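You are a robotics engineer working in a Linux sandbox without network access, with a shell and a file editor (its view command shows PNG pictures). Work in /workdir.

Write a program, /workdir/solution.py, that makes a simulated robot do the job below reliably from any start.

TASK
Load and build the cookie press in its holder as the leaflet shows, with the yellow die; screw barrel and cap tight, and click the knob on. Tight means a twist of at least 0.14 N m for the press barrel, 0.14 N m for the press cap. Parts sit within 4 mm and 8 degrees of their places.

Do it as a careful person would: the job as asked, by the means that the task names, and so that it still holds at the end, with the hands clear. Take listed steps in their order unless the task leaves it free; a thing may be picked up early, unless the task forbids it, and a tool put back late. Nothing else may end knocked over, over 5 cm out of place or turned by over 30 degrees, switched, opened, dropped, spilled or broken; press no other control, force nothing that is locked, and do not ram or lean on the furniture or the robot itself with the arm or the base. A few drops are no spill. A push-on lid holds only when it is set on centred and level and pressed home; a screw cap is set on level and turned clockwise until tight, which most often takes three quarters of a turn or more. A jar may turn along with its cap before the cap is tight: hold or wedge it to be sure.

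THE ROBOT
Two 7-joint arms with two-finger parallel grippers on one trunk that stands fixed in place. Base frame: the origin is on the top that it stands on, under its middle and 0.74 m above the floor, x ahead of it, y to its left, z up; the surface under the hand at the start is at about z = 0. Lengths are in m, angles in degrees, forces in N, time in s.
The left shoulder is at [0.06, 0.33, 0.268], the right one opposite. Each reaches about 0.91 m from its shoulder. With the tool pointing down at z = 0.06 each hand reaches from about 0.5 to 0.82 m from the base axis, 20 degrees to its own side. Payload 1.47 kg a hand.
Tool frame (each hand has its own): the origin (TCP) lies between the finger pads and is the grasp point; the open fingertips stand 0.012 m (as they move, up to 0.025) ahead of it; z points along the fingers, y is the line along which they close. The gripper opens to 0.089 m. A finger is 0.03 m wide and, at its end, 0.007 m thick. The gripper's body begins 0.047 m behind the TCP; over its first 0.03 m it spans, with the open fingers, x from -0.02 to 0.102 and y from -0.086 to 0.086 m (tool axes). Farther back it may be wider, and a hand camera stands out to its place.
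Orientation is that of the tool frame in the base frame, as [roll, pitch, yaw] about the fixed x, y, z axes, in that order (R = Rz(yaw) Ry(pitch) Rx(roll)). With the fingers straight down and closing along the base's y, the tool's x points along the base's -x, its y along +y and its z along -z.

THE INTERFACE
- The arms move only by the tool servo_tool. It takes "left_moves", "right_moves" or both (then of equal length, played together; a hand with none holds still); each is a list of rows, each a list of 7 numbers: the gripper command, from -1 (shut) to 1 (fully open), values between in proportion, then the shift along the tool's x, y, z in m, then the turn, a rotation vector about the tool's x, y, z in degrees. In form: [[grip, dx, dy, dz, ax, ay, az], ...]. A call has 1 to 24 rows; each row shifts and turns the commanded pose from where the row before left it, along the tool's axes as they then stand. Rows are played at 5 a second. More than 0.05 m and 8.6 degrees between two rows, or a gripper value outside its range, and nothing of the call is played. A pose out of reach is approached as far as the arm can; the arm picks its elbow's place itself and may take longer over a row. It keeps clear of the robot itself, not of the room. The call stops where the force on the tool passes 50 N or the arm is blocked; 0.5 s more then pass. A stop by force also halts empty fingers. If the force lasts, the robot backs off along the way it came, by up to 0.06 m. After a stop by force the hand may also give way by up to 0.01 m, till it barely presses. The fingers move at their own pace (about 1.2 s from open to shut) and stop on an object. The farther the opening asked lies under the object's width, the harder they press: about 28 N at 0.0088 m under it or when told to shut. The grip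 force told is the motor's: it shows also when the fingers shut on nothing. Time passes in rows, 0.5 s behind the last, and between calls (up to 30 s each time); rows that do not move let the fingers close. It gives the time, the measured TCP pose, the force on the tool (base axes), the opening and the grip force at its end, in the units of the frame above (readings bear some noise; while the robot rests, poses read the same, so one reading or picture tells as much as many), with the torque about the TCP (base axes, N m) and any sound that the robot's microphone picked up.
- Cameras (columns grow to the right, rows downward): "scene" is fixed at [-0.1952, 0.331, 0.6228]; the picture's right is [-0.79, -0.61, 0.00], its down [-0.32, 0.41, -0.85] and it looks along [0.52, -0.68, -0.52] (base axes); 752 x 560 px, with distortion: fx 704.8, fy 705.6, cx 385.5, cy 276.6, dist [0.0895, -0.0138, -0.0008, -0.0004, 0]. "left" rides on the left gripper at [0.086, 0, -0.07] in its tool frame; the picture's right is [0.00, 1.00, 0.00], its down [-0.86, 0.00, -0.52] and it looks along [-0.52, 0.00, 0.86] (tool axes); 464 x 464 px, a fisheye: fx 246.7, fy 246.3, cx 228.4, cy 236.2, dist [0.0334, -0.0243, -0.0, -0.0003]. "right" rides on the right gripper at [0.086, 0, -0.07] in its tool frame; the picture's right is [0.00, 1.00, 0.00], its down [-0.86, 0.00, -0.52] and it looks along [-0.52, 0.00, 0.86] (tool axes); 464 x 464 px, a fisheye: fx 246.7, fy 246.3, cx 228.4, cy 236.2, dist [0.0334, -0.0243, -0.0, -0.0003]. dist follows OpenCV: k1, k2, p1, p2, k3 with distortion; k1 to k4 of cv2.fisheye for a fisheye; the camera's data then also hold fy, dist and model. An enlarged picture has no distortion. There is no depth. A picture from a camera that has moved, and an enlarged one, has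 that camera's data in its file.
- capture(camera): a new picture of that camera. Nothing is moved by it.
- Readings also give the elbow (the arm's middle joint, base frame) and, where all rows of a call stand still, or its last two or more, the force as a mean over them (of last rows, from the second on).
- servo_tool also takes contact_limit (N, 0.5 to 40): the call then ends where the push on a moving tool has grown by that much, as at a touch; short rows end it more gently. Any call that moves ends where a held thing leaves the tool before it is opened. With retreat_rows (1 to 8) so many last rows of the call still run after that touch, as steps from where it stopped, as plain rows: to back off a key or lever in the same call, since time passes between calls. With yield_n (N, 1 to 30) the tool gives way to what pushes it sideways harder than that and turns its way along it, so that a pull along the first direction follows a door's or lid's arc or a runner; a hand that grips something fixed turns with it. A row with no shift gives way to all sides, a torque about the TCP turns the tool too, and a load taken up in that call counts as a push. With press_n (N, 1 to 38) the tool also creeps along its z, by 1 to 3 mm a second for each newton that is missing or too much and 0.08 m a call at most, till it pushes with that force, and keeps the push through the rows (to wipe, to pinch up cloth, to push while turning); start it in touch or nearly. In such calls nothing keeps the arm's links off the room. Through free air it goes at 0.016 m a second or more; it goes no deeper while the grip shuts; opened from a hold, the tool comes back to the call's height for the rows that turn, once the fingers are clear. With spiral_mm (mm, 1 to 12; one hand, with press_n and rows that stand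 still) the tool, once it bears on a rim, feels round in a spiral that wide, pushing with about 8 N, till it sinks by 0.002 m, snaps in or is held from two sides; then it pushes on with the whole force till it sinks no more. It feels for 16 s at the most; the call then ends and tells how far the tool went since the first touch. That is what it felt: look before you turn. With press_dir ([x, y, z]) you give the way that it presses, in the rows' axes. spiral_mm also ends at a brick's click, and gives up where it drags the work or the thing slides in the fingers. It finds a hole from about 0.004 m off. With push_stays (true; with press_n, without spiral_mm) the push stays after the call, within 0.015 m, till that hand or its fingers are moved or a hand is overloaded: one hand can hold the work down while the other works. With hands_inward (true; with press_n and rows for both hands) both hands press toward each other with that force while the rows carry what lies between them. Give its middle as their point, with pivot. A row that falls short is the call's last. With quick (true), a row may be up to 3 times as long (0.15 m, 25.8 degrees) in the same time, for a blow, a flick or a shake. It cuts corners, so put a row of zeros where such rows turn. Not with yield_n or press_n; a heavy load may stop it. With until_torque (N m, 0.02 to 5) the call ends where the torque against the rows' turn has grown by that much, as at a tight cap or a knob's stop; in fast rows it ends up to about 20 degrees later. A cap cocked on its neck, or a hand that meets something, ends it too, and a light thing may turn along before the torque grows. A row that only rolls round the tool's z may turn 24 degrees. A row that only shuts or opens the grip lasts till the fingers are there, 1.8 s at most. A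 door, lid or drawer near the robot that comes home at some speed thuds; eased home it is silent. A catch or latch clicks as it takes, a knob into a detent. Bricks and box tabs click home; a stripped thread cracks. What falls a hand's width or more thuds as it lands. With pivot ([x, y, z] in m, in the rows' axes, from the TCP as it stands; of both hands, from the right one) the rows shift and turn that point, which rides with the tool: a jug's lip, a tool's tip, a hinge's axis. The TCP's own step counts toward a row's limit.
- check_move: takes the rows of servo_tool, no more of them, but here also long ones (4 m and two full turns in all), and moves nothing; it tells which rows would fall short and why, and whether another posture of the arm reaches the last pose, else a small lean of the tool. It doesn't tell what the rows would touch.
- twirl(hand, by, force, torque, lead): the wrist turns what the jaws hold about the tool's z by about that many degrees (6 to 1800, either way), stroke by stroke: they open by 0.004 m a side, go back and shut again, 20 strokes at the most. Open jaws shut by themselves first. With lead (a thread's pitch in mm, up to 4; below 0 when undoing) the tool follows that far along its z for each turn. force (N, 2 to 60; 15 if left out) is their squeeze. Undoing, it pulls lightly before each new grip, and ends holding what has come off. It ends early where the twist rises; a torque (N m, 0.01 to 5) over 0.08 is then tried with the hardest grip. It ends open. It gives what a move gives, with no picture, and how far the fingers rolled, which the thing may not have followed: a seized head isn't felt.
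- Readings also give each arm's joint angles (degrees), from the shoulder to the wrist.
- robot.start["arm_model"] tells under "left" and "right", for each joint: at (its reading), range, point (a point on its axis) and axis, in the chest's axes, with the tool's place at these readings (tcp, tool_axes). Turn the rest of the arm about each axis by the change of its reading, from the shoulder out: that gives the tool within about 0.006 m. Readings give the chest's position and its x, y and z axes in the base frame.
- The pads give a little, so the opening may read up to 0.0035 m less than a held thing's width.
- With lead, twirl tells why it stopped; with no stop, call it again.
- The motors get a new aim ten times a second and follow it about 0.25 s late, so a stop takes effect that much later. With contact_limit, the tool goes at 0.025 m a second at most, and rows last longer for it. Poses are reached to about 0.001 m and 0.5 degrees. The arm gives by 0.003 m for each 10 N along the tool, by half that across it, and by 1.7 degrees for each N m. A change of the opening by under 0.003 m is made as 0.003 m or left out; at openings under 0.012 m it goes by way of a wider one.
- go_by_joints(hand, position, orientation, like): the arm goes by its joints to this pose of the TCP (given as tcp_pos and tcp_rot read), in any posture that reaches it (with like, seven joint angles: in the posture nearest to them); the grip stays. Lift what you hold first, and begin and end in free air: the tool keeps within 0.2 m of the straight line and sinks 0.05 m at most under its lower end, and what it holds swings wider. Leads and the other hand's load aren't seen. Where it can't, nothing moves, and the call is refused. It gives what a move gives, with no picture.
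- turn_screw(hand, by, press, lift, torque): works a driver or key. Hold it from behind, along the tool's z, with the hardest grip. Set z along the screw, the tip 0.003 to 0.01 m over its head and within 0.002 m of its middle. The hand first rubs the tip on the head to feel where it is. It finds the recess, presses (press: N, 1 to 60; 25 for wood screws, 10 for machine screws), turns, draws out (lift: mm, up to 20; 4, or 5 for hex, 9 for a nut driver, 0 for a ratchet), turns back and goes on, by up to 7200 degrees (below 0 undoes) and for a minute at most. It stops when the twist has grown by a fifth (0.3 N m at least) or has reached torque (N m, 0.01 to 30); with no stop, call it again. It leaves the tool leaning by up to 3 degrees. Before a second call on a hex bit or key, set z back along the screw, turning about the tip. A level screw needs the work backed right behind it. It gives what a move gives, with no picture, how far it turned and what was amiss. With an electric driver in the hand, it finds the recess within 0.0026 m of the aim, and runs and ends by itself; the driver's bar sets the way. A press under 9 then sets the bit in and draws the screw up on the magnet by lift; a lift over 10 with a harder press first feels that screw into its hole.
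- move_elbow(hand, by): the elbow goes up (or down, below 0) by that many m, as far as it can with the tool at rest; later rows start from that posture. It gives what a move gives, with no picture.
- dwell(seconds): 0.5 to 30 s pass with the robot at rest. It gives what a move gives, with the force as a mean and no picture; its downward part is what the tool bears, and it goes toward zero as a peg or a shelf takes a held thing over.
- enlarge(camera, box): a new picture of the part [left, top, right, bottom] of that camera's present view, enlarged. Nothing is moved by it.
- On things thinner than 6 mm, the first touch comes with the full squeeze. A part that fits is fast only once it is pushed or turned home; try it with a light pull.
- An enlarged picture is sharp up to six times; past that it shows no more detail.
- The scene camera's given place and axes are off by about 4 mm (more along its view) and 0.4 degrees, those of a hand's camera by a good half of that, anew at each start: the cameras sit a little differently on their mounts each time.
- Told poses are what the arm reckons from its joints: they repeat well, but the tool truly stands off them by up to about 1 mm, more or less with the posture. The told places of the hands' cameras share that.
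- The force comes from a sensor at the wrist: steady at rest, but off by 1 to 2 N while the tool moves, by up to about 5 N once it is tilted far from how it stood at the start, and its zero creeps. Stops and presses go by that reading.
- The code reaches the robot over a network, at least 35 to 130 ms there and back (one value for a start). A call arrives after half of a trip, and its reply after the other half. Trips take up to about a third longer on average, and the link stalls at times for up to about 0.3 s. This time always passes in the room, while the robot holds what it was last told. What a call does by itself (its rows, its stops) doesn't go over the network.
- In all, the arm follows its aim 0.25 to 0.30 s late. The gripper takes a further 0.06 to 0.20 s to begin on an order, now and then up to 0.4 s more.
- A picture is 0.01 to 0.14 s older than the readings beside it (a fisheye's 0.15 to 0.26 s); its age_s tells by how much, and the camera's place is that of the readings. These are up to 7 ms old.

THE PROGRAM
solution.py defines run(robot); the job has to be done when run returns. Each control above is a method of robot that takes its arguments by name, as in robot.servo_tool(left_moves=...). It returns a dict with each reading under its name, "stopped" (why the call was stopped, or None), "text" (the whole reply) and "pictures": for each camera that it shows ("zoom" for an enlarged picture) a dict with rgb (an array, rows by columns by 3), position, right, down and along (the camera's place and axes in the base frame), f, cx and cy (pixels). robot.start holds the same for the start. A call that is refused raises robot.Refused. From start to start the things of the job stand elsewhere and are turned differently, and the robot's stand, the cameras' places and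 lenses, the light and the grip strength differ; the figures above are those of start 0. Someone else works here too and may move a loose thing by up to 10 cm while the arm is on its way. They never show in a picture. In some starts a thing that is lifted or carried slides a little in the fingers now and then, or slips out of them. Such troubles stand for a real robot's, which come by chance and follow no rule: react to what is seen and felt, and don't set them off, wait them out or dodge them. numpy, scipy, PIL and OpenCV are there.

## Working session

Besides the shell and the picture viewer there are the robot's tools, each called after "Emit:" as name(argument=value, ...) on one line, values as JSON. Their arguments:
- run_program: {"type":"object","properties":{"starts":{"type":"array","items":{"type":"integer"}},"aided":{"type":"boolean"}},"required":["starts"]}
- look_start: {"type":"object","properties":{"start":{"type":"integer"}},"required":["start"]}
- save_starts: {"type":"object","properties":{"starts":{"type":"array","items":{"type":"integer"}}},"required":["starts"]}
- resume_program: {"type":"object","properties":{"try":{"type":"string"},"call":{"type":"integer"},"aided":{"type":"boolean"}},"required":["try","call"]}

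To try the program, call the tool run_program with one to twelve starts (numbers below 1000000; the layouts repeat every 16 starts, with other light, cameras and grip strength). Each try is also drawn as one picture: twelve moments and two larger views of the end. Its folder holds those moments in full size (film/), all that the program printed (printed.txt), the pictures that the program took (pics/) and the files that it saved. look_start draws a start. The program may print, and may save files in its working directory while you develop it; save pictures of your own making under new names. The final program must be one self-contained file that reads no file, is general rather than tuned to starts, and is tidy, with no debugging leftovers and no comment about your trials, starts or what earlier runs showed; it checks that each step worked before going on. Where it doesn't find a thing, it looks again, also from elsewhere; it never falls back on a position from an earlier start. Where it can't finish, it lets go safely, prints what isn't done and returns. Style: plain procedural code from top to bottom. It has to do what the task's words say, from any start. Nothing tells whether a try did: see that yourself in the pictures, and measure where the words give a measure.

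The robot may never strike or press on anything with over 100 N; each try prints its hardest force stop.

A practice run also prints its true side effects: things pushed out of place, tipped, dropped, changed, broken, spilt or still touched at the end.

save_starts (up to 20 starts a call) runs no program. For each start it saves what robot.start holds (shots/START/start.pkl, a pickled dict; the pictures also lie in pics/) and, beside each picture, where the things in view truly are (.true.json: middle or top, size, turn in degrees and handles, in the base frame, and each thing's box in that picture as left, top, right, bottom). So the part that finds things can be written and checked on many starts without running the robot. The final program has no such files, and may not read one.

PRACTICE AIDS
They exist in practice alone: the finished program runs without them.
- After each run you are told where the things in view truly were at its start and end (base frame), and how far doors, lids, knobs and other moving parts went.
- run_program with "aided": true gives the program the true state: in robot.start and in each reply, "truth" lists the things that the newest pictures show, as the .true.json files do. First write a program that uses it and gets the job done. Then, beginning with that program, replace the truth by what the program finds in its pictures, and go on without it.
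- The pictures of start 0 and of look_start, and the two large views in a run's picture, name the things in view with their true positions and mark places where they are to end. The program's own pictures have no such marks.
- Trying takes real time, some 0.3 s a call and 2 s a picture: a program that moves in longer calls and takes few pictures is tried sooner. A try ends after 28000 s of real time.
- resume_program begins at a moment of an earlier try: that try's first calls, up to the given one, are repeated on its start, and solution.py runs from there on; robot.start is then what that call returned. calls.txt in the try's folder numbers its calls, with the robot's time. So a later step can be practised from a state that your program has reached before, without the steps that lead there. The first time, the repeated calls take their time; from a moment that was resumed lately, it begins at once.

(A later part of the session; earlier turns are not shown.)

```bash
cd /workdir; cat src/f_find.py
```

```text
# ---------------------------------------------------------------- finding things by colour and shape

COLOUR = {"holder": "wood", "ring": "red", "die": "yellow", "barrel": "hazy", "cocoa": "brown",
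          "vanilla": "cream", "piston": "light", "cap": "red", "knob": "dark"}
# Each colour's range of vividness and of hue.
HUES = {"red": (0.22, 9, -13, 14), "brown": (0.13, 0.52, 15, 52), "cream": (0.13, 0.55, 60, 100), "yellow": (0.4, 9, 70, 100)}
CELL = 0.002
# The table as a map: a row for each x, a column for each y.
GRID = np.stack(np.meshgrid(np.arange(-0.08, 0.7, CELL), np.arange(-0.75, 0.5, CELL), [0.005], indexing="ij"), -1)[:, :, 0]


def log_colour(view):
    return np.log(cv2.GaussianBlur(view["rgb"].astype(np.float32), (0, 0), 0.7) + 8)


def table_colour(views):
    """The commonest colour on the table in front of the robot, as one camera shows it."""
    ahead = GRID[100:240:4, 170:420:4]
    levels = [sample(log_colour(view), project(view, ahead))[sample(view["clear"], project(view, ahead)) > 0.5]
              for view in views]
    return np.median(np.concatenate(levels), axis=0)


def mark_colours(view):
    """Adds a mask for each colour; hues are taken against the blue table, which evens out casts."""
    levels = log_colour(view) - S["table"][view["hand"]]
    redder, yellower = levels[..., 0] - levels[..., 1], levels[..., 1] - levels[..., 2]
    bright = levels.mean(2)
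    vivid = np.hypot(redder - 0.18, yellower - 0.14)
    hue = np.degrees(np.arctan2(yellower - 0.14, redder - 0.18))
    table = (np.hypot(redder, yellower) < 0.12) & (bright > -0.8)
    grey = (vivid < 0.115) & ~table
    # A single wall of the see-through barrel shows only against the table right round it.
    warm = redder + yellower
    bare = (table & (warm < 0.09)).astype(np.float32)
    around = cv2.blur(warm * bare, (81, 81)) / np.maximum(cv2.blur(bare, (81, 81)), 0.01)
    masks = {"table": table, "grey": grey, "hazy": grey | (table & (warm > around + 0.09)),
             "light": grey * np.clip((bright + 0.75) / 0.45, 0, 1),
             "dark": (grey | ((vivid < 0.25) & (bright < -0.8))) * np.clip((0.05 - bright) / 0.3, 0, 1),
             "wood": (vivid > 0.13) & (hue > 19) & (hue < 66)}
    view.update({colour: mask.astype(np.float32) for colour, mask in masks.items()})
    for colour, (least, most, first, last) in HUES.items():
        mask = ndimage.binary_opening((vivid > least) & (vivid < most) & (hue > first) & (hue < last)).astype(np.float32)
        view[colour] = np.maximum(mask, 0.5 * cv2.dilate(mask, np.ones((3, 3))) * ~table)
    return view


def votes(views, colour):
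    """For each cell of the map, the share of the views of it that show a colour; NaN where none sees it."""
    hits, looks = 0.0, 0.0
    for view in views:
        if "cells" not in view:
            view["cells"] = project(view, GRID).astype(np.float32)
        clear = sample(view["clear"], view["cells"])
        hits, looks = hits + clear * sample(view[colour], view["cells"]), looks + clear
    return np.where(looks > 0.5, hits / np.maximum(looks, 0.5), np.nan)


def find_room(views):
    """Finds the wall on the right and the two leaflets, by where the blue table ends."""
    table = votes(views, "table")
    blue = ndimage.binary_opening(table > 0.5, iterations=4)
    first = [np.argmax(row) for row in blue[115:265] if row.any()]
    walls = [np.array([[0, 1, 0, GRID[0, int(np.median(first)), 1]]])]
    edge = np.nan_to_num(ndimage.shift(table, (3, 0), order=0) - ndimage.shift(table, (-3, 0), order=0))
    edge = ndimage.uniform_filter1d(edge, 4, axis=0) - 0.3 * np.isfinite(table)
    rows, columns = np.meshgrid(np.arange(200, 350), np.arange(edge.shape[1]), indexing="ij")
    yaws, width = np.arange(-12.0, 13), int(LEAFLET_WIDTH / CELL)
    slants = rows - np.tan(np.radians(yaws))[:, None, None] * (columns - 300)
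    scores = np.array([ndimage.uniform_filter1d(ndimage.map_coordinates(edge, [slant, columns], order=1),
                                                width, axis=1, mode="constant") for slant in slants])
    best = scores.max(axis=(0, 1))
    pairs = np.triu(best[:, None] + best + 1, width + 10)
    leaflets = []
    for j in np.unravel_index(np.argmax(pairs), pairs.shape):
        k, i = np.unravel_index(np.argmax(scores[..., j]), scores.shape[:2])
        middle = np.array([GRID[0, 0, 0] + slants[k, i, j] * CELL, GRID[0, j, 1], 0])
        if best[j] > 0.1:
            leaflets.append(wedge(middle, turn(UP, yaws[k])[:, 0], LEAFLET_WIDTH + 0.01))
            walls.append(np.array([[-1, 0, 0, -middle[0] - 0.19]]))
    S["walls"], S["leaflets"] = walls, leaflets
    cells = GRID.reshape(-1, 1, 3)
    free = gap_to_room(cells, np.zeros(1)) > 0.004
    for foot, radius in [(S["arm"][hand]["foot"], 0.068) for hand in HANDS] + [(np.zeros(3), 0.058)]:
        free &= np.linalg.norm(cells[:, 0] - foot, axis=1) > radius
    S["worktop"] = free.reshape(table.shape) & (GRID[..., 0] > -0.04)


def keep_to_worktop(view):
    """Masks the part of a picture that has anything but the worktop behind it."""
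    rays = sight_lines(view)
    ground = view["eye"] - rays * view["eye"][2] / np.minimum(rays[..., 2:], -0.01)
    cells = ((ground - GRID[0, 0]) / CELL)[..., 1::-1]
    behind = sample(S["worktop"].astype(np.float32), cells)
    lines = np.linspace(ground, view["eye"], 12, axis=2).reshape(-1, 12, 3)
    behind *= gap_to_room(lines, np.zeros(12)).reshape(behind.shape) > 0.004
    view["clear"] = view["clear"] * (cv2.resize(behind, view["rgb"].shape[1::-1]) > 0.9)
    return view


def resting_attitudes(name):
    """The ways a thing can lie on the table, as its axes; the upright ones come first."""
    turns = {"holder": np.arange(-90.0, 90, 6), "ring": np.arange(0.0, 60, 12)}.get(name, np.zeros(1))
    attitudes = list(turn(UP, turns))
    if name in ("ring", "cap", "knob"):
        attitudes += list(turn(UP, turns) @ turn([1, 0, 0], 180.0))
    if name not in ("holder", "die"):
        around = np.arange(0.0, 360 if name in ("ring", "cap", "knob", "piston") else 180, 15)
        attitudes += list(turn(UP, around) @ turn([1, 0, 0], LYING_TILT.get(name, 90.0)))
    return attitudes


def pieces(name):
    return [BODY[name], ROD] if name == "piston" else [BODY[name]]


def on_table(name, middle, R):
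    """The pose of a thing with these axes that lies on the table with its middle over a place."""
    points = np.concatenate(pieces(name))
    centre = R @ (points.min(0) + points.max(0)) / 2
    return np.r_[middle[:2] - centre[:2], -(points @ R[2]).min()], R


def middle_of(name, pose):
    points = np.concatenate(pieces(name))
    return pose[0] + pose[1] @ (points.min(0) + points.max(0)) / 2


def turned_over(name, pose):
    """A thing in the same place, end for end."""
    return pose[0] + pose[1][:, 2] * BODY[name][:, 2].max(), pose[1] * [1, -1, -1]


def overlap(view, name, pose):
    """How well a thing's silhouette covers its colour in a view, and the shift that would centre it."""
    p, R = pose
    hulls = [project(view, points @ R.T + p) for points in pieces(name)]
    low, high = hulls[0].min(0), hulls[0].max(0)
    pad = int(0.2 * (high - low).min()) + 2
    corner = np.floor(low).astype(int) - pad
    size = np.ceil(high).astype(int) + pad - corner
    if np.any(size > 900) or np.any(high < 0) or np.any(low > len(view["rgb"])):
        return None

    def filled(pixels):
        polygon = cv2.convexHull(np.round((pixels - corner) * 8).astype(np.int32))
        return cv2.fillConvexPoly(np.zeros(size[::-1], np.uint8), polygon, 255, cv2.LINE_AA, 3) / 255.0

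    def cut(image):
        return cv2.warpAffine(image, np.c_[np.eye(2), -corner], tuple(size.tolist()), flags=cv2.INTER_NEAREST)

    shape, clear = filled(hulls[0]), cut(view["clear"])
    if np.sum(shape * clear) < 0.35 * shape.sum():
        return None
    colour = cut(view[COLOUR[name]]) * clear * cv2.dilate(shape, np.ones((2 * pad - 1, 2 * pad - 1)))
    if name in BORE:
        shape = shape - np.min([filled(project(view, solid([rim]) @ R.T + p)) for rim in BORE[name]], axis=0)
    shape = np.maximum(shape, 0) * clear
    if colour.sum() < 0.1 * shape.sum():
        return 0.0, np.zeros(2)
    miss = np.subtract(ndimage.center_of_mass(colour), ndimage.center_of_mass(shape))[::-1]
    middle = middle_of(name, pose)
    slope = (project(view, middle + 0.001 * np.eye(3)[:2]) - project(view, middle)).T / 0.001
    score, shift = np.minimum(shape, colour).sum() / np.maximum(shape, colour).sum(), np.linalg.solve(slope, miss)
    if name == "die":
        star, face = (sample(view["rgb"], project(view, middle + np.r_[shift, 0] + solid([(radius, 0.004)]))[None]).mean()
                      for radius in (0.004, 0.016))
        score *= np.clip(3.5 * (1 - star / face), 0.5, 1)
    return score, shift


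def match(views, name, pose):
    """Slides a thing over the table onto its colour; returns the overlap and the pose."""
    score = 0.0
    for _ in range(4):
        found = [result for result in (overlap(view, name, pose) for view in views) if result]
        weights = np.array([result[0] for result in found]) ** 2
        if weights.sum() < 0.01:
            return 0.0, pose
        score = np.mean([result[0] for result in found]) * min(1, (len(found) + 1) / len(views))
        pose = pose[0] + np.r_[weights @ [result[1] for result in found] / weights.sum(), 0], pose[1]
    return score, pose


def is_there(views, name, pose):
    """Whether a thing is still in this pose, or at least not seen to be gone."""
    found = [result for result in (overlap(view, name, pose) for view in views) if result]
    good = [shift for score, shift in found if score > 0.4]
    return not found or (len(good) >= len(found) / 2 and np.linalg.norm(np.median(good, axis=0)) < 0.006)


def candidates(name, views):
    """For each patch of a thing's colour on the map, the pose that explains it best: [(overlap, pose)]."""
    share = np.nan_to_num(votes(views, COLOUR[name]))
    patches = ndimage.binary_fill_holes(ndimage.binary_closing(share > 0.4, iterations=2))
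    labels, count = ndimage.label(ndimage.binary_opening(patches, iterations=1))
    size = np.ptp(BODY[name], axis=0)
    standing = 0.0 if name == "barrel" else 0.12
    found = []
    for label in range(1, count + 1):
        cells = GRID[labels == label]
        if not 0.25 * size[0] * size.min() < len(cells) * CELL ** 2 < 5 * size[0] * size.max():
            continue
        middle = np.average(cells, axis=0, weights=share[labels == label] ** 3 + 0.01)
        steep = sorted((view for view in views if sample(view["clear"], project(view, middle[None, None]))[0, 0] > 0.5),
                       key=lambda view: np.linalg.norm(view["eye"] - middle))
        tries = [match(steep[:2], name, on_table(name, middle, R)) for R in resting_attitudes(name)]
        tries.sort(key=lambda t: t[0] + standing * (t[1][1][2, 2] > 0.9), reverse=True)
        tries = [match(steep[:5], name, pose) for _, pose in tries[:2]]
        found.append(max(tries, key=lambda t: t[0] + standing * (t[1][1][2, 2] > 0.9)))
    return found


def by_outline(views, name, pose):
    """A thing's pose with its place taken from its outline in the nearest views."""
    near = sorted(views, key=lambda view: np.linalg.norm(view["eye"] - pose[0]))[:5]
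    fits = [fit_outline(view, pieces(name), pose, np.eye(3)[:2]) for view in near]
    return np.median([fit[0] for fit, support in fits if support > 0.5] or [pose[0]], axis=0), pose[1]


def doubt(middle):
    """How much less likely a find is at a place: among the leaflets' shadows, or where a close look found nothing."""
    shady = any((planes[:, :3] @ middle - planes[:, 3] - [0, 0, 0.08, 0.08, 0]).max() < 0 for planes in S["leaflets"])
    return 0.25 * shady + 0.15 * np.sum(np.linalg.norm(np.reshape(S["blanks"], (-1, 3)) - middle, axis=1) < 0.02)


def find_things(names, views):
    """The poses of those named things that the views show; no two of them claim the same patch."""
    ranked = []
    for name in names:
        for score, pose in candidates(name, views):
            middle = middle_of(name, pose)
            score -= 0.2 * (gap_to_posts(middle[None, None], np.zeros(1), S["foreign"])[0] < 0)
            if score > 0.45:
                ranked.append((score - doubt(middle), name, pose))
    ranked.sort(key=lambda t: -t[0])
    poses = {}
    for _, name, pose in ranked:
        taken = any(np.linalg.norm((middle_of(n, poses[n]) - middle_of(name, pose))[:2]) < 0.028 for n in poses)
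        if name not in poses and not taken:
            # The dark knob's colour runs into its shadow.
            poses[name] = by_outline(views, name, pose) if name == "knob" else pose
    S['ranked'] = ranked  # DEBUG
    return poses
```

```bash
cd /workdir; cat src/h_hold.py
```

```text
# ---------------------------------------------------------------- looking round

# Where each hand takes its pictures of the table from, and at which yaws.
LOOKOUTS = {"right": ((0.30, -0.28, 0.32), (150, 90, 0, -90)), "left": ((0.27, -0.02, 0.32), (-170, -90, 0, 90))}
MOST_LOOKS = 16


def go(hand, q):
    """Takes an arm, with what it holds, to a posture."""
    balls = hand_balls(opening(hand))
    if S["held"] and hand == S["active"]:
        balls = np.r_[balls, part_balls(*S["held"])]
    return travel(hand, q, balls, all_posts())


def park(hand):
    return np.abs(posture(hand) - PARKED[hand]).max() < 10 or go(hand, PARKED[hand])


def engage(hand):
    """Makes this hand the one that works, with the other out of its way."""
    S["active"] = hand
    return S["helper"] is not None or park(OTHER[hand])


def visit(hand, p, R, swivels=SWIVELS):
    """Takes the open hand to the best of some poses."""
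    ways = ways_down(hand, p, R, FULL_OPENING, all_posts(), rises=(0,), swivels=swivels)
    return bool(ways) and go(hand, ways[0][2])


def look_round(hand, stray):
    """Pictures of the table by one hand, from places up to stray away from the usual one."""
    place, yaws = LOOKOUTS[hand]
    views = []
    if engage(hand):
        set_grip(hand, FULL_OPENING)
        for yaw in yaws:
            p = place + stray * S["random"].uniform(-1, 1, 3) * [1, 1, 0]
            if any(visit(hand, p, tool_axes(yaw + aside)[None]) for aside in (0.0, -25.0, 25.0)):
                views.append(wide_view(hand))
    return views


def read_table(views):
    """Notes where the loose parts and the other things stand. Parts that are still in their places are left out of the search."""
    press = np.concatenate([np.zeros((0, 4))] + [part_balls(name, seated(name)) for name in S["built"]])
    for view in views:
        keep_to_worktop(mark_colours(view))
        view["clear"] *= unhidden(view, press)
    S["things"] = {name: pose for name, pose in S["things"].items() if is_there(views, name, pose)}
    for view in views:
        for name, (p, R) in S["things"].items():
            for body in pieces(name):
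                cv2.fillConvexPoly(view["clear"], cv2.convexHull(project(view, body @ R.T + p).round().astype(np.int32)), 0)
    S["things"].update(find_things([name for name in GRIP if name not in S["built"] + list(S["things"])], views))
    S["clutter"] = []
    S["clutter"] = find_clutter(views)
    debug('things', ' '.join('%s %.0f %.0f %.0f;' % (n, *(middle_of(n, p)[:2] * 1000), p[1][2, 2]) for n, p in S['things'].items()))  # DEBUG


def locate(name):
    """Makes sure that a part's place is known, looking again from other places if it isn't."""
    for stray in (0.0, 0.05, 0.08):
        if name not in S["things"] and S["looks"] < MOST_LOOKS:
            print("Looking for the", name)
            S["looks"] += 1
            read_table([view for hand in (S["active"], OTHER[S["active"]]) for view in look_round(hand, stray)])
    return name in S["things"]


def calibrate(hand, holder):
    """Measures the holder's place and the camera's mounting error together, from four sides."""
    p = np.r_[holder[:2], 0.125]
    R = np.array([tool_axes(yaw) for yaw in np.arange(0.0, 360, 15)])
    choices = {swivel: ways_down(hand, p, R, FULL_OPENING, all_posts(), (-0.07, 0.12, 0), [swivel]) for swivel in SWIVELS}
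    swivel = max(SWIVELS, key=lambda s: len(choices[s]) - abs(s) / 10)
    ways = sorted((q for _, _, q in choices[swivel]), key=lambda q: q[6])
    if not (ways and engage(hand)):
        return False
    views = []
    for k in np.linspace(0, len(ways) - 1, 8).astype(int)[1::2]:
        if go(hand, ways[k]):
            views.append(close_view(hand, p * [1, 1, 0.1], 0.08))
    fit = np.r_[holder, S["offset"][hand]]
    for _ in range(2):
        fit = fit_holder([corrected(view, fit[3:]) for view in views if view], fit[:3], fit[3:])
        if fit is None:
            return False
    S["holder"][hand], S["offset"][hand], S["swivel"][hand] = fit[:3], fit[3:], swivel
    return True


def survey(stray):
    """Finds the room, the holder and the parts, and calibrates both hands."""
    S["headroom"] = 0.27
    views = []
    for hand in HANDS:
        seen = look_round(hand, stray)
        if not seen:
            return False
        S["table"][hand] = table_colour(seen)
        views += [mark_colours(view) for view in seen]
        find_room(views)
    S["things"] = find_things(list(BODY), [keep_to_worktop(view) for view in views])
    if "holder" not in S["things"]:
        return False
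    p, R = S["things"].pop("holder")
    S["holder"] = dict.fromkeys(HANDS, np.r_[p[:2], heading(R[:, 0])])
    S["worktop"] &= np.any(np.abs((GRID - p) @ R[:, :2]) > [0.043, 0.053], axis=2)
    S["headroom"] = 0.095
    if not all(calibrate(hand, S["holder"][hand]) for hand in (S["active"], OTHER[S["active"]])):
        return False
    views = [corrected(view, S["offset"][view["hand"]]) for view in views]
    S["things"] = {}
    read_table([{key: value for key, value in view.items() if key != "cells"} for view in views])
    if len(S["things"]) == len(GRIP):
        S["foreign"] = S["clutter"]
    return True


# ---------------------------------------------------------------- taking and setting down

def look_closely(hand, name, pose, margin):
    return close_view(hand, middle_of(name, pose), np.linalg.norm(np.ptp(BODY[name], axis=0)) / 2 + margin)


def features(view, name, pose):
    """A part's convex pieces, and the circle on the end face that is turned toward the camera."""
    facing = unit(view["eye"] - middle_of(name, pose)) @ pose[1][:, 2]
    face = [solid([FACES[name][int(facing > 0)]])] if name in FACES and abs(facing) > 0.35 else []
    return pieces(name) + face


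def exact_pose(view, name, score, pose):
    """Fits a part's outline from a rough pose with this overlap; returns the support and the pose."""
    if score < 0.25:
        return 0.0, pose
    turns = [UP] if name == "ring" or abs(pose[1][2, 2]) < 0.9 else []
    pose, support = fit_outline(view, features(view, name, pose), pose, np.eye(3)[:2], turns)
    debug('inspect', name, 'score %.2f support %.2f' % (score, support), np.round(middle_of(name, pose) * 1000, 1), 'up %.1f' % pose[1][2, 2])  # DEBUG
    return support, pose


def recognise(view, name, expected):
    """The pose that explains a close picture of a part best, with its support; the expected attitude is favoured."""
    support, pose = exact_pose(view, name, *match([view], name, expected))
    fits = [(support + 0.05, pose)]
    if support < 0.8:
        tries = [match([view], name, on_table(name, middle_of(name, expected), R)) for R in resting_attitudes(name)]
        tries.sort(key=lambda t: -t[0])
        for up, count in ((1, 2), (-1, 2), (0, 4)):
            fits += [exact_pose(view, name, *t) for t in [t for t in tries if round(t[1][1][2, 2]) == up][:count]]
    return max(fits, key=lambda fit: fit[0])


def inspect(hand, name, expected):
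    """A part's exact pose on the table, from a close look at where it should be; None if it isn't there."""
    view = look_closely(hand, name, expected, 0.04 if name == "piston" else 0.02)
    if view is None:
        return None
    support, pose = recognise(keep_to_worktop(mark_colours(view)), name, expected)
    draw(view, name, pose, 'inspect')  # DEBUG
    if name in ("barrel", "cocoa", "vanilla") and pose[1][:, 2] @ expected[1][:, 2] < -0.5:
        pose = turned_over(name, pose)
    return pose if support > 0.45 else None


def holds(hand, name):
    """Whether the jaws are shut on something as wide as this part. The light grip on dough may take some readings to show."""
    for _ in range(8):
        if not -0.006 < opening(hand) - GRIP[name][0] < 0.008:
            break
        if S["now"][hand + "_finger_force"] > 0.35:
            return True
        call("dwell", seconds=0.5)
    return False


def tool_for(pose, hold):
    """The tool's pose that gives a part, held in this way, this pose."""
    R = pose[1] @ hold[1].T
    return pose[0] - R @ hold[0], R


def held_pose(hand):
    p, R = tool_pose(hand)
    return p + R @ S["held"][1][0], R @ S["held"][1][1]


def rise(hand, height, pace=0.025, up=UP):
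    """Lifts the tool; it goes on where it was stopped only because something slipped."""
    p, R = tool_pose(hand)
    if move(hand, p + height * up, R, pace=pace):
        move(hand, p + height * up, R, pace=pace, contact_limit=10)


def let_go(hand, width, height=HOVER):
    S["held"] = None
    set_grip(hand, width)
    rise(hand, height)


def still_holds(hand):
    """Whether the part is still in the jaws; if it isn't, they open and it counts as lost."""
    if S["held"] and not holds(hand, S["held"][0]):
        print("The", S["held"][0], "has slipped out")
        S["held"] = None
        S["grip"][hand] = 0.0
    return S["held"] is not None


def pick(name, plan):
    """Takes a part off the table. If that fails, the part's place is corrected or forgotten."""
    hand, up = plan["hand"], plan["up"]
    debug('pick', name, hand, 'lean %.0f' % lean_of(S["things"][name][1] @ plan["hold"][1].T), np.round(plan["q"]))  # DEBUG
    if not engage(hand):
        return False
    if opening(hand) > plan["looking"]:
        set_grip(hand, plan["looking"])
    if not go(hand, plan["q"]):
        return False
    set_grip(hand, plan["looking"])
    expected = S["things"].pop(name)
    pose = inspect(hand, name, expected)
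    if pose is None:
        S["failed"].append(middle_of(name, expected))
        S["blanks"].append(middle_of(name, expected))
        return False
    # A round part's roll about its own axis doesn't matter.
    if name != "ring" and pose[1][:, 2] @ expected[1][:, 2] > 0.9:
        pose = pose[0], Rotation.from_rotvec(np.cross(expected[1][:, 2], pose[1][:, 2])).as_matrix() @ expected[1]
    swing = Rotation.from_matrix(pose[1] @ expected[1].T).magnitude()
    if np.linalg.norm(middle_of(name, pose) - middle_of(name, expected)) > 0.005 or swing > 0.2:
        S["things"][name] = pose
        return False
    p, R = tool_for(pose, plan["hold"])
    set_grip(hand, plan["width"])
    align(hand, p + HOVER * up, R)
    if not move(hand, p, R, pace=0.005, contact_limit=4) and align(hand, p, R):
        set_grip(hand, GRIP[name][1])
        state(hand, 'gripped')  # DEBUG
        if holds(hand, name):
            S["held"] = name, plan["hold"]
            rise(hand, HOVER, up=up)
            return still_holds(hand)
        set_grip(hand, plan["width"])
    else:
        S["shunned"][hand].append(plan["q"])
        S["things"][name] = pose
    state(hand, 'missed')  # DEBUG
    print("Missed the", name)
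    S["failed"].append(middle_of(name, pose))
    rise(hand, HOVER - (tool_pose(hand)[0] - p) @ up, up=up)
    return False


def anywhere(pose):
    return True


def set_down(hand, lean, suits=anywhere):
    """Sets the held part on a free spot, with the tool at this lean; tells whether the hand is free."""
    name, hold = S["held"]
    plan = next((plan for plan in ways_to_set_down(hand, name, hold, lean, suits) if go(hand, plan["q"])), None)
    if plan and still_holds(hand):
        check_hold(hand)  # DEBUG
        move(hand, plan["p"] + 0.025 * UP, plan["R"])
        move(hand, plan["p"] - 0.008 * UP, plan["R"], pace=0.002, contact_limit=2)
        state(hand, 'set down %.1f' % ((tool_pose(hand)[0] - plan["p"])[2] * 1000))  # DEBUG
        if still_holds(hand):
            S["things"][name] = plan["pose"]
        let_go(hand, GRIP[name][0] + JAW_PLAY)
    return not still_holds(hand)


def drag(name):
    """Draws a part that can't be taken where it lies a little way into the open, with the shut fingertips on
    its top or in the ring's bore. Its place is then forgotten."""
    plan = plan_drag(name)
    if plan:
        print("Drawing the", name, "into the open")
        hand, q, p, R, shift = plan
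        S["shunned"][hand].append(q)
        set_grip(hand, 0.0)
        if engage(hand) and go(hand, q):
            pose = inspect(hand, name, S["things"][name]) or S["things"][name]
            p = p + np.clip(middle_of(name, pose) - middle_of(name, S["things"][name]), -0.008, 0.008)
            steps = [np.zeros(6)] * 4 + [np.r_[R.T @ shift / 20, 0, 0, 0]] * 20
            if move(hand, p - 0.01 * UP, R, pace=0.004, contact_limit=2):
                play(hand, steps, press_n=4, press_dir=(-R[2]).tolist())
            elif name == "ring":
                play(hand, steps, contact_limit=5)
            state(hand, 'dragged %.1f' % ((tool_pose(hand)[0] - p)[2] * 1000))  # DEBUG
            rise(hand, 0.08)
    S["things"].pop(name)


def stage(name, suits):
    """Moves a part toward a pose that suits; where it is boxed in, a close neighbour is moved or the part is dragged."""
    balls = part_balls(name, S["things"][name])
    gaps = {part: gap_to_posts(balls[None, :, :3], balls[:, 3], part_posts(part, pose))[0] for part, pose in S["things"].items()}
    for part in sorted((part for part in gaps if gaps[part] < 0.025), key=lambda part: (part != name, gaps[part])):
        wanted = suits if part == name else anywhere
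        plan = plan_staging(part, wanted)
        if plan:
            if pick(part, plan) and not set_down(plan["hand"], plan["lean"], wanted):
                set_down(plan["hand"], plan["lean"] - plan["tilt"])
            return
    drag(name)


def make_ready(name, suits):
    """Brings a part to stand in a pose that suits."""
    for _ in range(8):
        if S["held"] or not locate(name):
            return False
        failed = np.linalg.norm(np.reshape(S["failed"], (-1, 3)) - middle_of(name, S["things"][name]), axis=1) < 0.015
        if failed.sum() >= 2:
            S["failed"] = []
            drag(name)
        elif suits(S["things"][name]):
            return True
        else:
            stage(name, suits)
    return False
```

```bash
cd /workdir; cat src/i_build.py
```

```text
# ---------------------------------------------------------------- building the press

# For each part, three heights of its underside: the edge that it has to pass, how far down it is carried,
# and below which it is surely past that edge.
WAY_IN = {"ring": (0.021, 0.012, 0.018), "die": (0.034, 0.0315, 0.0335), "barrel": (0.034, 0.031, 0.033),
          "cocoa": (0.113, 0.098, 0.105), "vanilla": (0.113, 0.098, 0.105), "piston": (0.113, 0.080, 0.102),
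          "cap": (0.150, 0.112, 0.128), "knob": (0.168, 0.160, 0.162)}
# For each part, a circle (radius, height) on its top that shows from above once it is in place.
IN_VIEW = {"ring": (0.0245, 0.034), "die": (0.015, 0.024), "cocoa": (0.01, 0.052), "vanilla": (0.01, 0.080),
           "piston": (0.014, 0.0895), "cap": (0.02, 0.119), "knob": (0.012, 0.165)}
# For each rigid part, the opening at which the fingertips come down on its top, and that top's height.
TOP = {"ring": (0.044, 0.034), "die": (0.0, 0.024), "barrel": (0.038, 0.113), "cap": (0.03, 0.119),
       "knob": (0.0, 0.165)}
FEEL_ROUND = [np.zeros(3)] * 2 + list(0.0018 * turn(UP, np.arange(0.0, 360, 60))[:, :, 0])
SCREWED = ("barrel", "cap")
TIGHT = 0.3
TRIES = 16
LIFT = 0.018


def grip_height(name):
    """How far the TCP is above the underside of a part that is held for fitting."""
    return GRIP[name][3] + tip_reach(GRIP[name][0])


def clearing_height(name):
    return max(WAY_IN[name][0] + 0.05, HOVER)


def free_stroke(hand, name, q):
    """How far the hand can turn clockwise at the height for screwing, from the posture on top."""
    p, R, _ = forward(hand, q)
    p[0, 2] = SEAT[name] + grip_height(name)
    q, balls = q[None], hand_balls(GRIP[name][0] + JAW_PLAY)
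    for stroke in range(0, 201, 20):
        q, sound = inverse(hand, p, turn(UP, -float(stroke)) @ R, q)
        wrapped = stroke and abs(q[0, 6] - roll) > 90
        if wrapped or not sound[0] or clearance(hand, q, balls, loose_posts(), resting_arm(hand))[0] < 0:
            return stroke - 20
        roll = q[0, 6]
    return 200


def plan_station(hand, name):
    """The posture above the press from which a part goes in, with plain table behind it for the camera."""
    p, axes = seated(name, hand)
    R = np.array([tool_axes(yaw) for yaw in grasp_yaws(name, (p, axes))])
    low, top = WAY_IN[name][1], clearing_height(name)
    p[2] = low + grip_height(name)
    plans = []
    for swivels in ([S["swivel"][hand]], SWIVELS):
        for merit, k, q in ways_down(hand, p, R, GRIP[name][0] + JAW_PLAY, loose_posts(name), (0, top - low), swivels):
            eye = p + (top - low) * UP + R[k] @ S["lens"][hand]["eye"]
            middle = middle_of(name, (np.r_[p[:2], top], axes))
            behind = (eye + (middle - eye) * eye[2] / (eye[2] - middle[2]))[None, None]
            plain = min(gap_to_posts(behind, np.zeros(1), all_posts(name) + feet())[0], gap_to_room(behind, np.zeros(1))[0])
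            stroke = free_stroke(hand, name, q) if name in SCREWED else 200
            if stroke >= 60:
                plans.append((merit + 0.15 * min(plain, 0.08) + 5e-5 * stroke, q, R[k], stroke))
        if plans:
            return max(plans, key=lambda plan: plan[0])[1:]
    return None


def underside(hand):
    pose = held_pose(hand)
    return min(pose[0][2], turned_over(S["held"][0], pose)[0][2])


def draw_out(hand, margin):
    """Lifts the held part gently till it is this far above the edge that it went in by."""
    height = WAY_IN[S["held"][0]][0] + margin - underside(hand)
    if height > 0.001:
        rise(hand, height, pace=0.0015)


def lower_at(hand, aside, R, height):
    """Lowers the held part, this far aside of the press's axis, till it touches or its underside is at a height."""
    p = np.r_[S["holder"][hand][:2], 0] + aside - R @ S["held"][1][0]
    align(hand, p + underside(hand) * UP, R)
    move(hand, p + height * UP, R, pace=0.002, contact_limit=3)
    state(hand, 'lowered %s to %.1f' % (S["held"][0], underside(hand) * 1000))  # DEBUG
    return still_holds(hand)


def measure_slide(hand, R):
    """Sets the held part on the edge of its opening, to feel how far it has slid down in the jaws."""
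    name, (origin, axes) = S["held"]
    draw_out(hand, 0.02)
    if lower_at(hand, 0.007 * R[:, 1], R, WAY_IN[name][0] - 0.002):
        slide = underside(hand) - WAY_IN[name][0]
        if slide > 0.002:
            S["held"] = name, (origin - slide * R[2], axes)


def lower_in(hand, R):
    """Lowers the held part into the press; where it catches on an edge, it is tried a little aside."""
    name, hold = S["held"]
    edge, low, past = WAY_IN[name]
    lowest = low - {"cocoa": 0.0, "vanilla": 0.0, "barrel": 0.004}.get(name, 0.005)
    move(hand, np.r_[S["holder"][hand][:2], edge + 0.025] - R @ hold[0], R)
    for k, aside in enumerate(FEEL_ROUND):
        if k == 1 and name in ("ring", "barrel", "knob") and still_holds(hand):
            measure_slide(hand, R)
        if not still_holds(hand):
            return False
        draw_out(hand, 0.004)
        if lower_at(hand, aside, R, lowest) and underside(hand) < past:
            return True
    return False


def twist(hand):
    return S["now"][hand + "_torque"][2]


def screw(hand, name, R, stroke):
    """Screws the held part down stroke by stroke; tells whether it ends tight."""
    width, axis = GRIP[name][0] + 0.01, seated(name, hand)[0][:2]
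    for _ in range(1500 // stroke + 2):
        set_grip(hand, width)
        back = (heading(R[:, 0]) - heading(tool_pose(hand)[1][:, 0]) + 90) % 360 - 90
        play(hand, [[0, 0, 0, 0, 0, -back / 10]] * 10 if back > 8 else [])
        align(hand, np.r_[axis, tool_pose(hand)[0][2]], R)
        zero = twist(hand)
        set_grip(hand, 0.0)
        stopped = play(hand, [[0, 0, 0, 0, 0, 10]] * (stroke // 10 - 2), press_n=4, until_torque=0.14)
        state(hand, 'stroke %.1f' % (underside(hand) * 1000))  # DEBUG
        for _ in range(10 if stopped or twist(hand) - zero > 0.12 else 0):
            if twist(hand) - zero > TIGHT:
                break
            play(hand, [[0, 0, 0, 0, 0, 2]])
            state(hand, '  step')  # DEBUG
        if twist(hand) - zero > 0.8 * TIGHT:
            return True
    return False


def feel_top(hand, name):
    """Feels with the fingertips how far a part's top stands above its right height."""
    width, height = TOP[name]
    p = np.r_[S["holder"][hand][:2], height + tip_reach(width)]
    set_grip(hand, width)
    move(hand, p + 0.025 * UP)
    move(hand, p - 0.006 * UP, pace=0.0015, contact_limit=3)
    excess = tool_pose(hand)[0][2] - p[2]
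    state(hand, 'felt %s %.1f' % (name, excess * 1000))  # DEBUG
    move(hand, p + 0.05 * UP)
    return excess


def is_in_place(hand, name):
    """Looks down into the press for the part's colour where its top should be."""
    centre = seated(name, hand)[0] * [1, 1, 0]
    R = np.array([tool_axes(yaw) for yaw in np.arange(0.0, 360, 20)])
    set_grip(hand, FULL_OPENING)
    if not visit(hand, centre + (clearing_height(name) + 0.03) * UP - R @ S["lens"][hand]["eye"] * [1, 1, 0], R):
        return False
    view = mark_colours(close_view(hand, centre + IN_VIEW[name][1] * UP, 0.045))
    pixels = project(view, centre + solid([IN_VIEW[name]]))[None]
    share = sample(view["grey" if name == "piston" else COLOUR[name]], pixels).mean()
    debug('in place', name, '%.2f' % share)  # DEBUG
    draw(view, name, seated(name, hand), 'place')  # DEBUG
    return share > 0.6


def plan_slanted(name, pose):
    """A way to take a lying part with a leaning hand and stand it straight into the press, in a list."""
    low, tried = WAY_IN[name][1], set()
    for plan in plan_moving_grasps(name, pose, righting=True):
        hand, lean = plan["hand"], lean_of(pose[1] @ plan["hold"][1].T)
        if (hand, round(lean)) not in tried:
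            tried.add((hand, round(lean)))
            R = np.array([tool_axes(yaw, lean + plan["tilt"]) for yaw in np.arange(0.0, 360, 15)])
            p = np.r_[S["holder"][hand][:2], low] - R @ plan["hold"][0]
            ways = ways_down(hand, p, R, plan["width"], all_posts(name), (0, 0.04, clearing_height(name) - low))
            if ways:
                _, k, q = max(ways, key=lambda way: way[0] - 4e-5 * np.abs(way[2] - plan["q"]).sum())
                return [dict(plan, lean=lean, station=(q, R[k], 0))]
    return []


def fitting_plans(name, pose):
    """The ways to take a part in this pose and bring it into the press, best first."""
    if name == "barrel" and abs(pose[1][2, 2]) < 0.9:
        return plan_slanted(name, pose)
    stations = {hand: plan_station(hand, name) for hand in HANDS}
    plans = plan_fitting_grasps(name, pose, [hand for hand in HANDS if stations[hand]])
    return [dict(plan, lean=0.0, station=stations[plan["hand"]]) for plan in plans]


def put_back(hand, lean=0.0):
    """Sets down again a part that couldn't be fitted."""
    if still_holds(hand):
        draw_out(hand, 0.015)
        rise(hand, max(0.0, clearing_height(S["held"][0]) - underside(hand)))
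        if not set_down(hand, lean):
            set_down(hand, lean_of(tool_pose(hand)[1]))


def put_in(name):
    """Fetches a part and lowers it into the press; returns the hand that is round it, its axes and its stroke, or None."""
    if not make_ready(name, lambda pose: fitting_plans(name, pose)):
        return None
    plan = fitting_plans(name, S["things"][name])[0]
    hand, (q, R, stroke) = plan["hand"], plan["station"]
    if not pick(name, plan):
        return None
    if go(hand, q) and still_holds(hand):
        check_hold(hand)  # DEBUG
        if lower_in(hand, R):
            if name == "barrel" and underside(hand) < WAY_IN[name][1] - 0.0025:
                print("The barrel's thread doesn't take; turning it end for end")
                S["held"] = name, turned_over(name, S["held"][1])
            elif plan["tilt"]:
                let_go(hand, plan["width"])
                return seek_in_press(name)
            else:
                return hand, R, stroke
    put_back(hand, plan["lean"])
    return None


def reach_round(hand, name, excess):
    """Brings the open jaws round a part that stands this much too high in the press; tells whether they got there."""
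    R = tool_pose(hand)[1]
    origin, axes = seated(name, hand)
    p = origin + (excess + grip_height(name)) * UP
    set_grip(hand, GRIP[name][0] + JAW_PLAY)
    if move(hand, p, R, pace=0.004, contact_limit=4):
        rise(hand, 0.05)
        return False
    S["held"] = name, (-grip_height(name) * R[2], R.T @ axes)
    return True


def seek_in_press(name):
    """Goes to a part that stands loose in the press, or may have fallen into it; returns what put_in does."""
    hand = S["active"] if plan_station(S["active"], name) else OTHER[S["active"]]
    station = plan_station(hand, name)
    S["built"].append(name)
    above = station and engage(hand) and go(hand, station[0])
    S["built"].pop()
    if above and name in SCREWED:
        excess = feel_top(hand, name)
        above = -0.004 < excess < 0.012 and reach_round(hand, name, excess)
    return (hand, *station[1:]) if above else None


def take_out(hand, name, excess):
    """Lifts a part that doesn't seat out of the press again. A barrel that sank in loose is upside down."""
    print("The", name, "doesn't seat; taking it out again")
    if reach_round(hand, name, excess):
        set_grip(hand, 0.0)
        if name == "barrel" and excess < 0.003:
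            S["held"] = name, turned_over(name, S["held"][1])
        put_back(hand)


def fit(name):
    """One try at fitting a part; tells whether it is then felt and seen to be in its place."""
    station = put_in(name) if locate(name) else seek_in_press(name)
    if station is None:
        return False
    hand, R, stroke = station
    fast = name not in SCREWED or screw(hand, name, R, stroke)
    let_go(hand, GRIP[name][0] + JAW_PLAY, clearing_height(name) + grip_height(name) - tool_pose(hand)[0][2])
    S["built"].append(name)
    excess = feel_top(hand, name) if name in TOP else 0.0
    if fast and abs(excess) < 0.003 and (name == "barrel" or is_in_place(hand, name)):
        return True
    S["built"].pop()
    if not fast or (name == "ring" and 0.003 < excess < 0.015):
        take_out(hand, name, excess)
    return False


# ---------------------------------------------------------------- the knob

# The knob needs a harder push than the dough under the piston can bear. So one hand lifts the rod,
# the other, the helper, holds it from the side, and the first then presses the knob on.
ROD_TOP = 0.150
HELPER_HEIGHT = 0.139
HELPER_STANDOFF = 0.07


def rod_pinch(hand):
    """The TCP's place for pinching the top of the rod."""
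    return np.r_[S["holder"][hand][:2], ROD_TOP - 0.009 + tip_reach(0.01)]


def away_from_rod(balls):
    """An arm's balls without those of the fingers at the rod, which the other hand has to come close to."""
    return balls[np.linalg.norm(balls[:, :3] - np.r_[S["holder"]["right"][:2], ROD_TOP], axis=1) > 0.06]


def plan_handover(hand):
    """Poses in which this hand holds the rod from above and the other one from the side, best first."""
    helper, plans = OTHER[hand], []
    R = np.array([tool_axes(yaw, -89.0) for yaw in np.arange(0.0, 360, 15)])
    p = np.r_[S["holder"][helper][:2], HELPER_HEIGHT] - 0.01 * R[:, :, 2]
    index, q = postures(helper, p, R)
    start, sound = inverse(helper, (p - HELPER_STANDOFF * R[:, :, 2])[index], R[index], q)
    for k, holding, standing in zip(index[sound], q[sound], start[sound]):
        S["helper"] = away_from_rod(robot_balls(helper, holding, 0.03))
        axes = tool_axes(heading(R[k, :, 2]))
        for merit, _, above in ways_down(hand, rod_pinch(hand) + LIFT * UP, axes[None], 0.03, loose_posts("knob"), (0, 0.06))[:1]:
            builder = away_from_rod(robot_balls(hand, inverse(hand, rod_pinch(hand) + LIFT * UP, axes[None], above[None])[0][0], 0.01))
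            room = clearance(helper, [holding, standing], hand_balls(0.03), loose_posts(), builder).min()
            if room > 0:
                plans.append({"merit": merit + min(room, 0.012) - 4e-5 * abs(holding[2]), "hand": hand, "q": above, "R": axes,
                              "helper": berth(helper, holding, 0.03), "standing": standing, "grip": (p[k], R[k])})
    S["helper"] = None
    return sorted(plans, key=lambda plan: -plan["merit"])


def knob_grasps(plan, pose):
    """The ways to take the knob while the helper holds the rod."""
    helper, S["helper"] = S["helper"], plan["helper"]
    plans = plan_fitting_grasps("knob", pose, [plan["hand"]])
    S["helper"] = helper
    return plans


def hand_rod_over(plan):
    """Lifts the piston off the dough and leaves its rod in the helper's jaws, with the top end free."""
    hand, helper = plan["hand"], OTHER[plan["hand"]]
    if not engage(hand):
        return False
    set_grip(hand, 0.03)
    set_grip(helper, 0.03)
    S["helper"] = plan["helper"]
    if not (go(hand, plan["q"]) and go(helper, plan["standing"])):
        return False
    align(hand, rod_pinch(hand) + 0.03 * UP, plan["R"])
    if move(hand, rod_pinch(hand), plan["R"], pace=0.002, contact_limit=3):
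        return False
    set_grip(hand, 0.0)
    state(hand, 'rod pinched')  # DEBUG
    if not holds(hand, "piston") or move(hand, rod_pinch(hand) + LIFT * UP, plan["R"], pace=0.003, contact_limit=5):
        return False
    state(hand, 'rod lifted')  # DEBUG
    p, R = plan["grip"]
    align(helper, p - 0.05 * R[:, 2], R)
    snap(helper, np.r_[S["holder"][helper][:2], 0.145])  # DEBUG
    if move(helper, p, R, pace=0.004, contact_limit=4):
        state(helper, 'helper stopped')  # DEBUG
        return False
    align(helper, p, R)
    state(helper, 'helper in')  # DEBUG
    set_grip(helper, 0.0)
    state(helper, 'helper shut')  # DEBUG
    if not holds(helper, "piston"):
        return False
    set_grip(hand, 0.03)
    rise(hand, 0.06)
    state(helper, 'helper alone')  # DEBUG
    snap(hand, np.r_[S["holder"][hand][:2], 0.16])  # DEBUG
    return holds(helper, "piston")


def set_knob_on(plan):
    """Fetches the knob and sets it loosely on the held rod; where it slips out over the rod, it may be on it too."""
    hand = plan["hand"]
    for _ in range(3):
        grasps = knob_grasps(plan, S["things"]["knob"]) if "knob" in S["things"] else []
        if not grasps:
            break
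        if pick("knob", grasps[0]) and go(hand, plan["q"]) and still_holds(hand):
            if lower_in(hand, plan["R"]) or not S["held"]:
                let_go(hand, GRIP["knob"][0] + JAW_PLAY, 0.04)
                return True
        put_back(hand)
    return False


def click_knob(hand):
    """Presses on the knob's top with the shut fingers till it clicks."""
    top = np.r_[S["holder"][hand][:2], TOP["knob"][1] + LIFT + tip_reach(0.0)]
    set_grip(hand, 0.0)
    move(hand, top + 0.012 * UP)
    if not move(hand, top - 0.008 * UP, pace=0.0015, contact_limit=3):
        return False
    state(hand, 'knob top %.1f' % ((tool_pose(hand)[0] - top)[2] * 1000))  # DEBUG
    for force in (14, 18, 22, 26, 30):
        play(hand, np.zeros((8, 6)), press_n=force)
        state(hand, 'press %.1f' % ((tool_pose(hand)[0] - top)[2] * 1000))  # DEBUG
        state(OTHER[hand], '   helper')  # DEBUG
        if "snap" in str(S["now"].get("heard")):
            return True
    return False


def withdraw_helper(plan):
    """Opens the helper's jaws and draws them back from the rod; tells whether they are clear of it."""
    helper = OTHER[plan["hand"]]
    p, R = plan["grip"]
    set_grip(helper, 0.03)
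    for _ in range(4):
        if np.linalg.norm(tool_pose(helper)[0] - p) > HELPER_STANDOFF - 0.01:
            return True
        move(helper, p - HELPER_STANDOFF * R[:, 2], R, pace=0.005, contact_limit=8)
    return False


def fit_knob():
    """One try at clicking the knob on; tells whether it is then felt and seen to be in its place."""
    plans = sorted(plan_handover("right")[:6] + plan_handover("left")[:6], key=lambda plan: -plan["merit"])
    if not (plans and make_ready("knob", lambda pose: any(knob_grasps(plan, pose) for plan in plans))):
        return False
    plan = next(plan for plan in plans if knob_grasps(plan, S["things"]["knob"]))
    hand = plan["hand"]
    debug('handover', hand, np.round(plan["q"]), np.round(plan["standing"]), plan["merit"])  # DEBUG
    clicked = hand_rod_over(plan) and set_knob_on(plan) and click_knob(hand)
    if clicked:
        rise(hand, 0.015, pace=0.003)
        if reach_round(hand, "knob", LIFT + 0.002):
            set_grip(hand, 0.0)
    free = withdraw_helper(plan)
    if free and clicked and still_holds(hand):
        move(hand, tool_pose(hand)[0] - (LIFT + 0.008) * UP, pace=0.0015, contact_limit=2)
        state(hand, 'knob down %.1f' % (underside(hand) * 1000))  # DEBUG
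    if clicked or not S["held"]:
        let_go(hand, GRIP["knob"][0] + JAW_PLAY, 0.06)
    if not free:
        raise RuntimeError("the helping hand can't get clear of the rod")
    S["helper"] = None
    engage(hand)
    put_back(hand)
    S["built"].append("knob")
    if not (clicked and is_in_place(hand, "knob")):
        S["built"].pop()
    return "knob" in S["built"]


# ---------------------------------------------------------------- the job

def run(robot):
    S.clear()
    S.update(robot=robot, now=robot.start, grip=dict.fromkeys(HANDS, 1.0), random=np.random.default_rng(0),
             offset=dict.fromkeys(HANDS, np.zeros(6)), swivel={}, active="right", helper=None, held=None,
             table={}, holder={}, things={}, clutter=[], foreign=[], blanks=[], built=[], leaflets=[], shunned={hand: [] for hand in HANDS})
    S["arm"] = {hand: learn_arm(hand) for hand in HANDS}
    S["lens"] = {hand: learn_lens(hand) for hand in HANDS}
    # Until the walls have been seen, they are taken to be close; no route goes nearer to them than its start.
    balls = robot_balls("right", posture("right"))
    S["walls"] = [np.array([[0, 1, 0, max((balls[:, 1] - balls[:, 3]).min() - 0.02, -0.47)]]), np.array([[-1, 0, 0, -0.52]])]
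    try:
        if any(survey(stray) for stray in (0.0, 0.05, 0.08)):
            for name in GRIP:
                S.update(shunned={hand: [] for hand in HANDS}, failed=[], blanks=[], looks=0)
                if not any(fit_knob() if name == "knob" else fit(name) for _ in range(TRIES)):
                    break
        put_back(S["active"])
        for hand in (S["active"], OTHER[S["active"]]):
            park(hand)
    except (robot.Refused, RuntimeError) as trouble:
        print("Had to stop:", trouble)
    if S["held"]:
        move(S["active"], tool_pose(S["active"])[0] - underside(S["active"]) * UP, pace=0.005, contact_limit=2)
        let_go(S["active"], GRIP[S["held"][0]][0] + JAW_PLAY)
    missing = [name for name in GRIP if name not in S["built"]]
    print("Not fitted: " + ", ".join(missing) if missing else "The press is built.")
```

```bash
cd /workdir; cat src/z_debug.py; cat dev/t24.py
```

```text
import pickle
RESUME = None
DROPS = 0.0
import time as _time
_dice = np.random.default_rng(int(_time.time() * 1000) % 100000)
np.set_printoptions(precision=4, suppress=True, linewidth=200)
NAMES = {'cocoa': 'cocoa dough', 'vanilla': 'vanilla dough'}


_print = print


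def debug(*a):
    with open('log.txt', 'a') as f:
        _print('[%d]' % S.get('calls', 0), *a, file=f)


def print(*a):
    debug('PRINT', *a)
    _print(*a)


def state(h, tag=''):
    r = S['now']
    debug(tag, h[0], r[h + '_tcp_pos'], 'yaw', r[h + '_tcp_rot'][2], 'F', r[h + '_wrist_force'], 'Tz', r[h + '_torque'][2], 'w', r[h + '_width'], r[h + '_finger_force'], (r['stopped'] or '')[:40], r.get('heard') or '')


def true_of(name, near):
    things = [t for t in S.get('truth') or [] if t['name'] == NAMES.get(name, 'press ' + name)]
    return min(things, key=lambda t: np.linalg.norm(np.array(t['centre']) - near)) if things else None


def draw(view, name, pose, tag):
    im = view['rgb'][:, :, ::-1].copy()
    im[view['clear'] == 0] = im[view['clear'] == 0] * 0.8 + np.array([0, 40, 0])
    _, px, _ = outline(view, [b @ pose[1].T + pose[0] for b in pieces(name)])
    for u in px[::2]:
        cv2.circle(im, tuple(np.round(u * 8).astype(int)), 8, (0, 255, 0), -1, cv2.LINE_AA, 3)
    cv2.imwrite('d%03d_%s_%s.jpg' % (S.get('calls', 0), tag, name), im)
    t = true_of(name, middle_of(name, pose))
    if t:
        extra = ''
        if tag == 'hold':
            extra = 'true slide %s' % np.round(tool_pose(view['hand'])[1].T @ (t['centre'] - middle_of(name, held_pose(view['hand']))) * 1000, 1)
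        debug('   truth', tag, name, 'error', np.round((middle_of(name, pose) - t['centre']) * 1000, 1), 'tilt', t['tilt'], 'yaw', t['yaw'], extra)
    pickle.dump({'view': {k: v for k, v in view.items() if k in ('eye', 'axes', 'f', 'fy', 'cx', 'cy', 'model', 'dist', 'hand')}, 'clear': view['clear'] > 0.5, 'name': name, 'pose': pose, 'truth': t,
                 'tool': tool_pose(view['hand']), 'opening': opening(view['hand']), 'held': S['held'], 'table': S['table'], 'rgb': view['rgb']}, open('d%03d_%s_%s.pkl' % (S.get('calls', 0), tag, name), 'wb'))


def check_hold(hand):
    if S.get('truth'):
        draw(look_closely(hand, S['held'][0], held_pose(hand), 0.015), S['held'][0], held_pose(hand), 'hold')


def snap(hand, point):
    view = close_view(hand, point, 0.04)
    if view is not None:
        draw(view, 'cap', seated('cap', hand), 'snap')


_call, _fit, _fit_knob, _survey, _learn_arm, _learn_lens = call, fit, fit_knob, survey, learn_arm, learn_lens


def call(control, **arguments):
    S['calls'] = S.get('calls', 0) + 1
    if DROPS and S.get('held') and control in ('servo_tool', 'go_by_joints'):
        if S.get('fuse') is None:
            S['fuse'] = int(_dice.integers(1, 11)) if _dice.random() < DROPS and S.get('dropped', 0) < 6 else 999
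        S['fuse'] -= 1
        hand = S['active']
        if S['fuse'] == -1 and underside(hand) > 0.03 and not (S['held'][0] in SCREWED and abs(underside(hand) - SEAT[S['held'][0]]) < 0.012):
            S['dropped'] = S.get('dropped', 0) + 1
            debug('INJECTED DROP', S['held'][0], np.round(middle_of(S['held'][0], held_pose(hand)) * 1000))
            g = min(1.0, 2 * (opening(hand) + 0.012) / FULL_OPENING - 1)
            a = _dice.normal(size=2) * 0.008
            S['robot'].servo_tool(**{hand + '_moves': [[g, a[0], a[1], 0, 0, 0, 0]] * 3 + [[S['grip'][hand], -a[0], -a[1], 0, 0, 0, 0]] * 3 + [[S['grip'][hand], 0, 0, 0, 0, 0, 0]]})
            S['calls'] += 1
    elif not S.get('held'):
        S['fuse'] = None
    reply = _call(control, **arguments)
    if reply.get('truth'):
        S['truth'] = reply['truth']
    if reply.get('heard') and 'snap' not in str(reply.get('heard')):
        debug('HEARD', reply['heard'])
    if reply.get('stopped') and 'as much as was asked' not in reply['stopped']:
        debug('STOPPED', control, reply['stopped'][:200])
    return reply


def checkpoint(name):
    keep = {k: v for k, v in S.items() if k not in ('robot', 'ranked')}
    keep['now'] = {k: v for k, v in S['now'].items() if k != 'pictures'}
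    pickle.dump(keep, open('s%03d_%s.pkl' % (S['calls'], name), 'wb'))
    debug('====', name, S["now"]["time_s"])


def fit(name):
    if name in S['built']:
        return True
    checkpoint(name)
    return _fit(name)


def fit_knob():
    checkpoint('knob')
    return _fit_knob()


def saved():
    return pickle.load(open('/workdir/runs/' + RESUME, 'rb'))


def learn_arm(hand):
    if RESUME:
        S['now'] = saved()['now']
    return saved()['arm'][hand] if RESUME else _learn_arm(hand)


def learn_lens(hand):
    return saved()['lens'][hand] if RESUME else _learn_lens(hand)


def survey(stray):
    if RESUME:
        S.update(saved())
        return True
    return _survey(stray)
exec(open('/workdir/dev/t22.py').read().split("if __name__=='__main__'")[0])
for (run,ck,a,b,name,at),yaw in zip(CASES,(163,126,-72)):
    views = replay(run, ck, pics(run,a,b)[8:16]); read_table(views)
    S['shunned']={h:[] for h in HANDS}
    found=S['things'][name]
    print(run,'found axis',np.round(found[1][:,2],2))
    for pose in [found]+[on_table(name,np.array(at),turn(UP,float(y))@turn([1,0,0],90.)) for y in ((yaw,yaw+90) if name=='cocoa' else ())]:
        S['things'][name]=pose; t0=time.time()
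        f=fitting_plans(name,pose); p=plan_staging(name,anywhere); d=plan_drag(name)
        print('  ',np.round(pose[1][:,2],2),'fit',bool(f),'stage',p and (p['hand'],round(p['merit']*1000),round(p['lean']),p['tilt'],p['width'],np.round(p['q'])),'drag',d and (d[0],np.round(d[1]),round(lean_of(d[3])),d[4]),'%.1fs'%(time.time()-t0))
```

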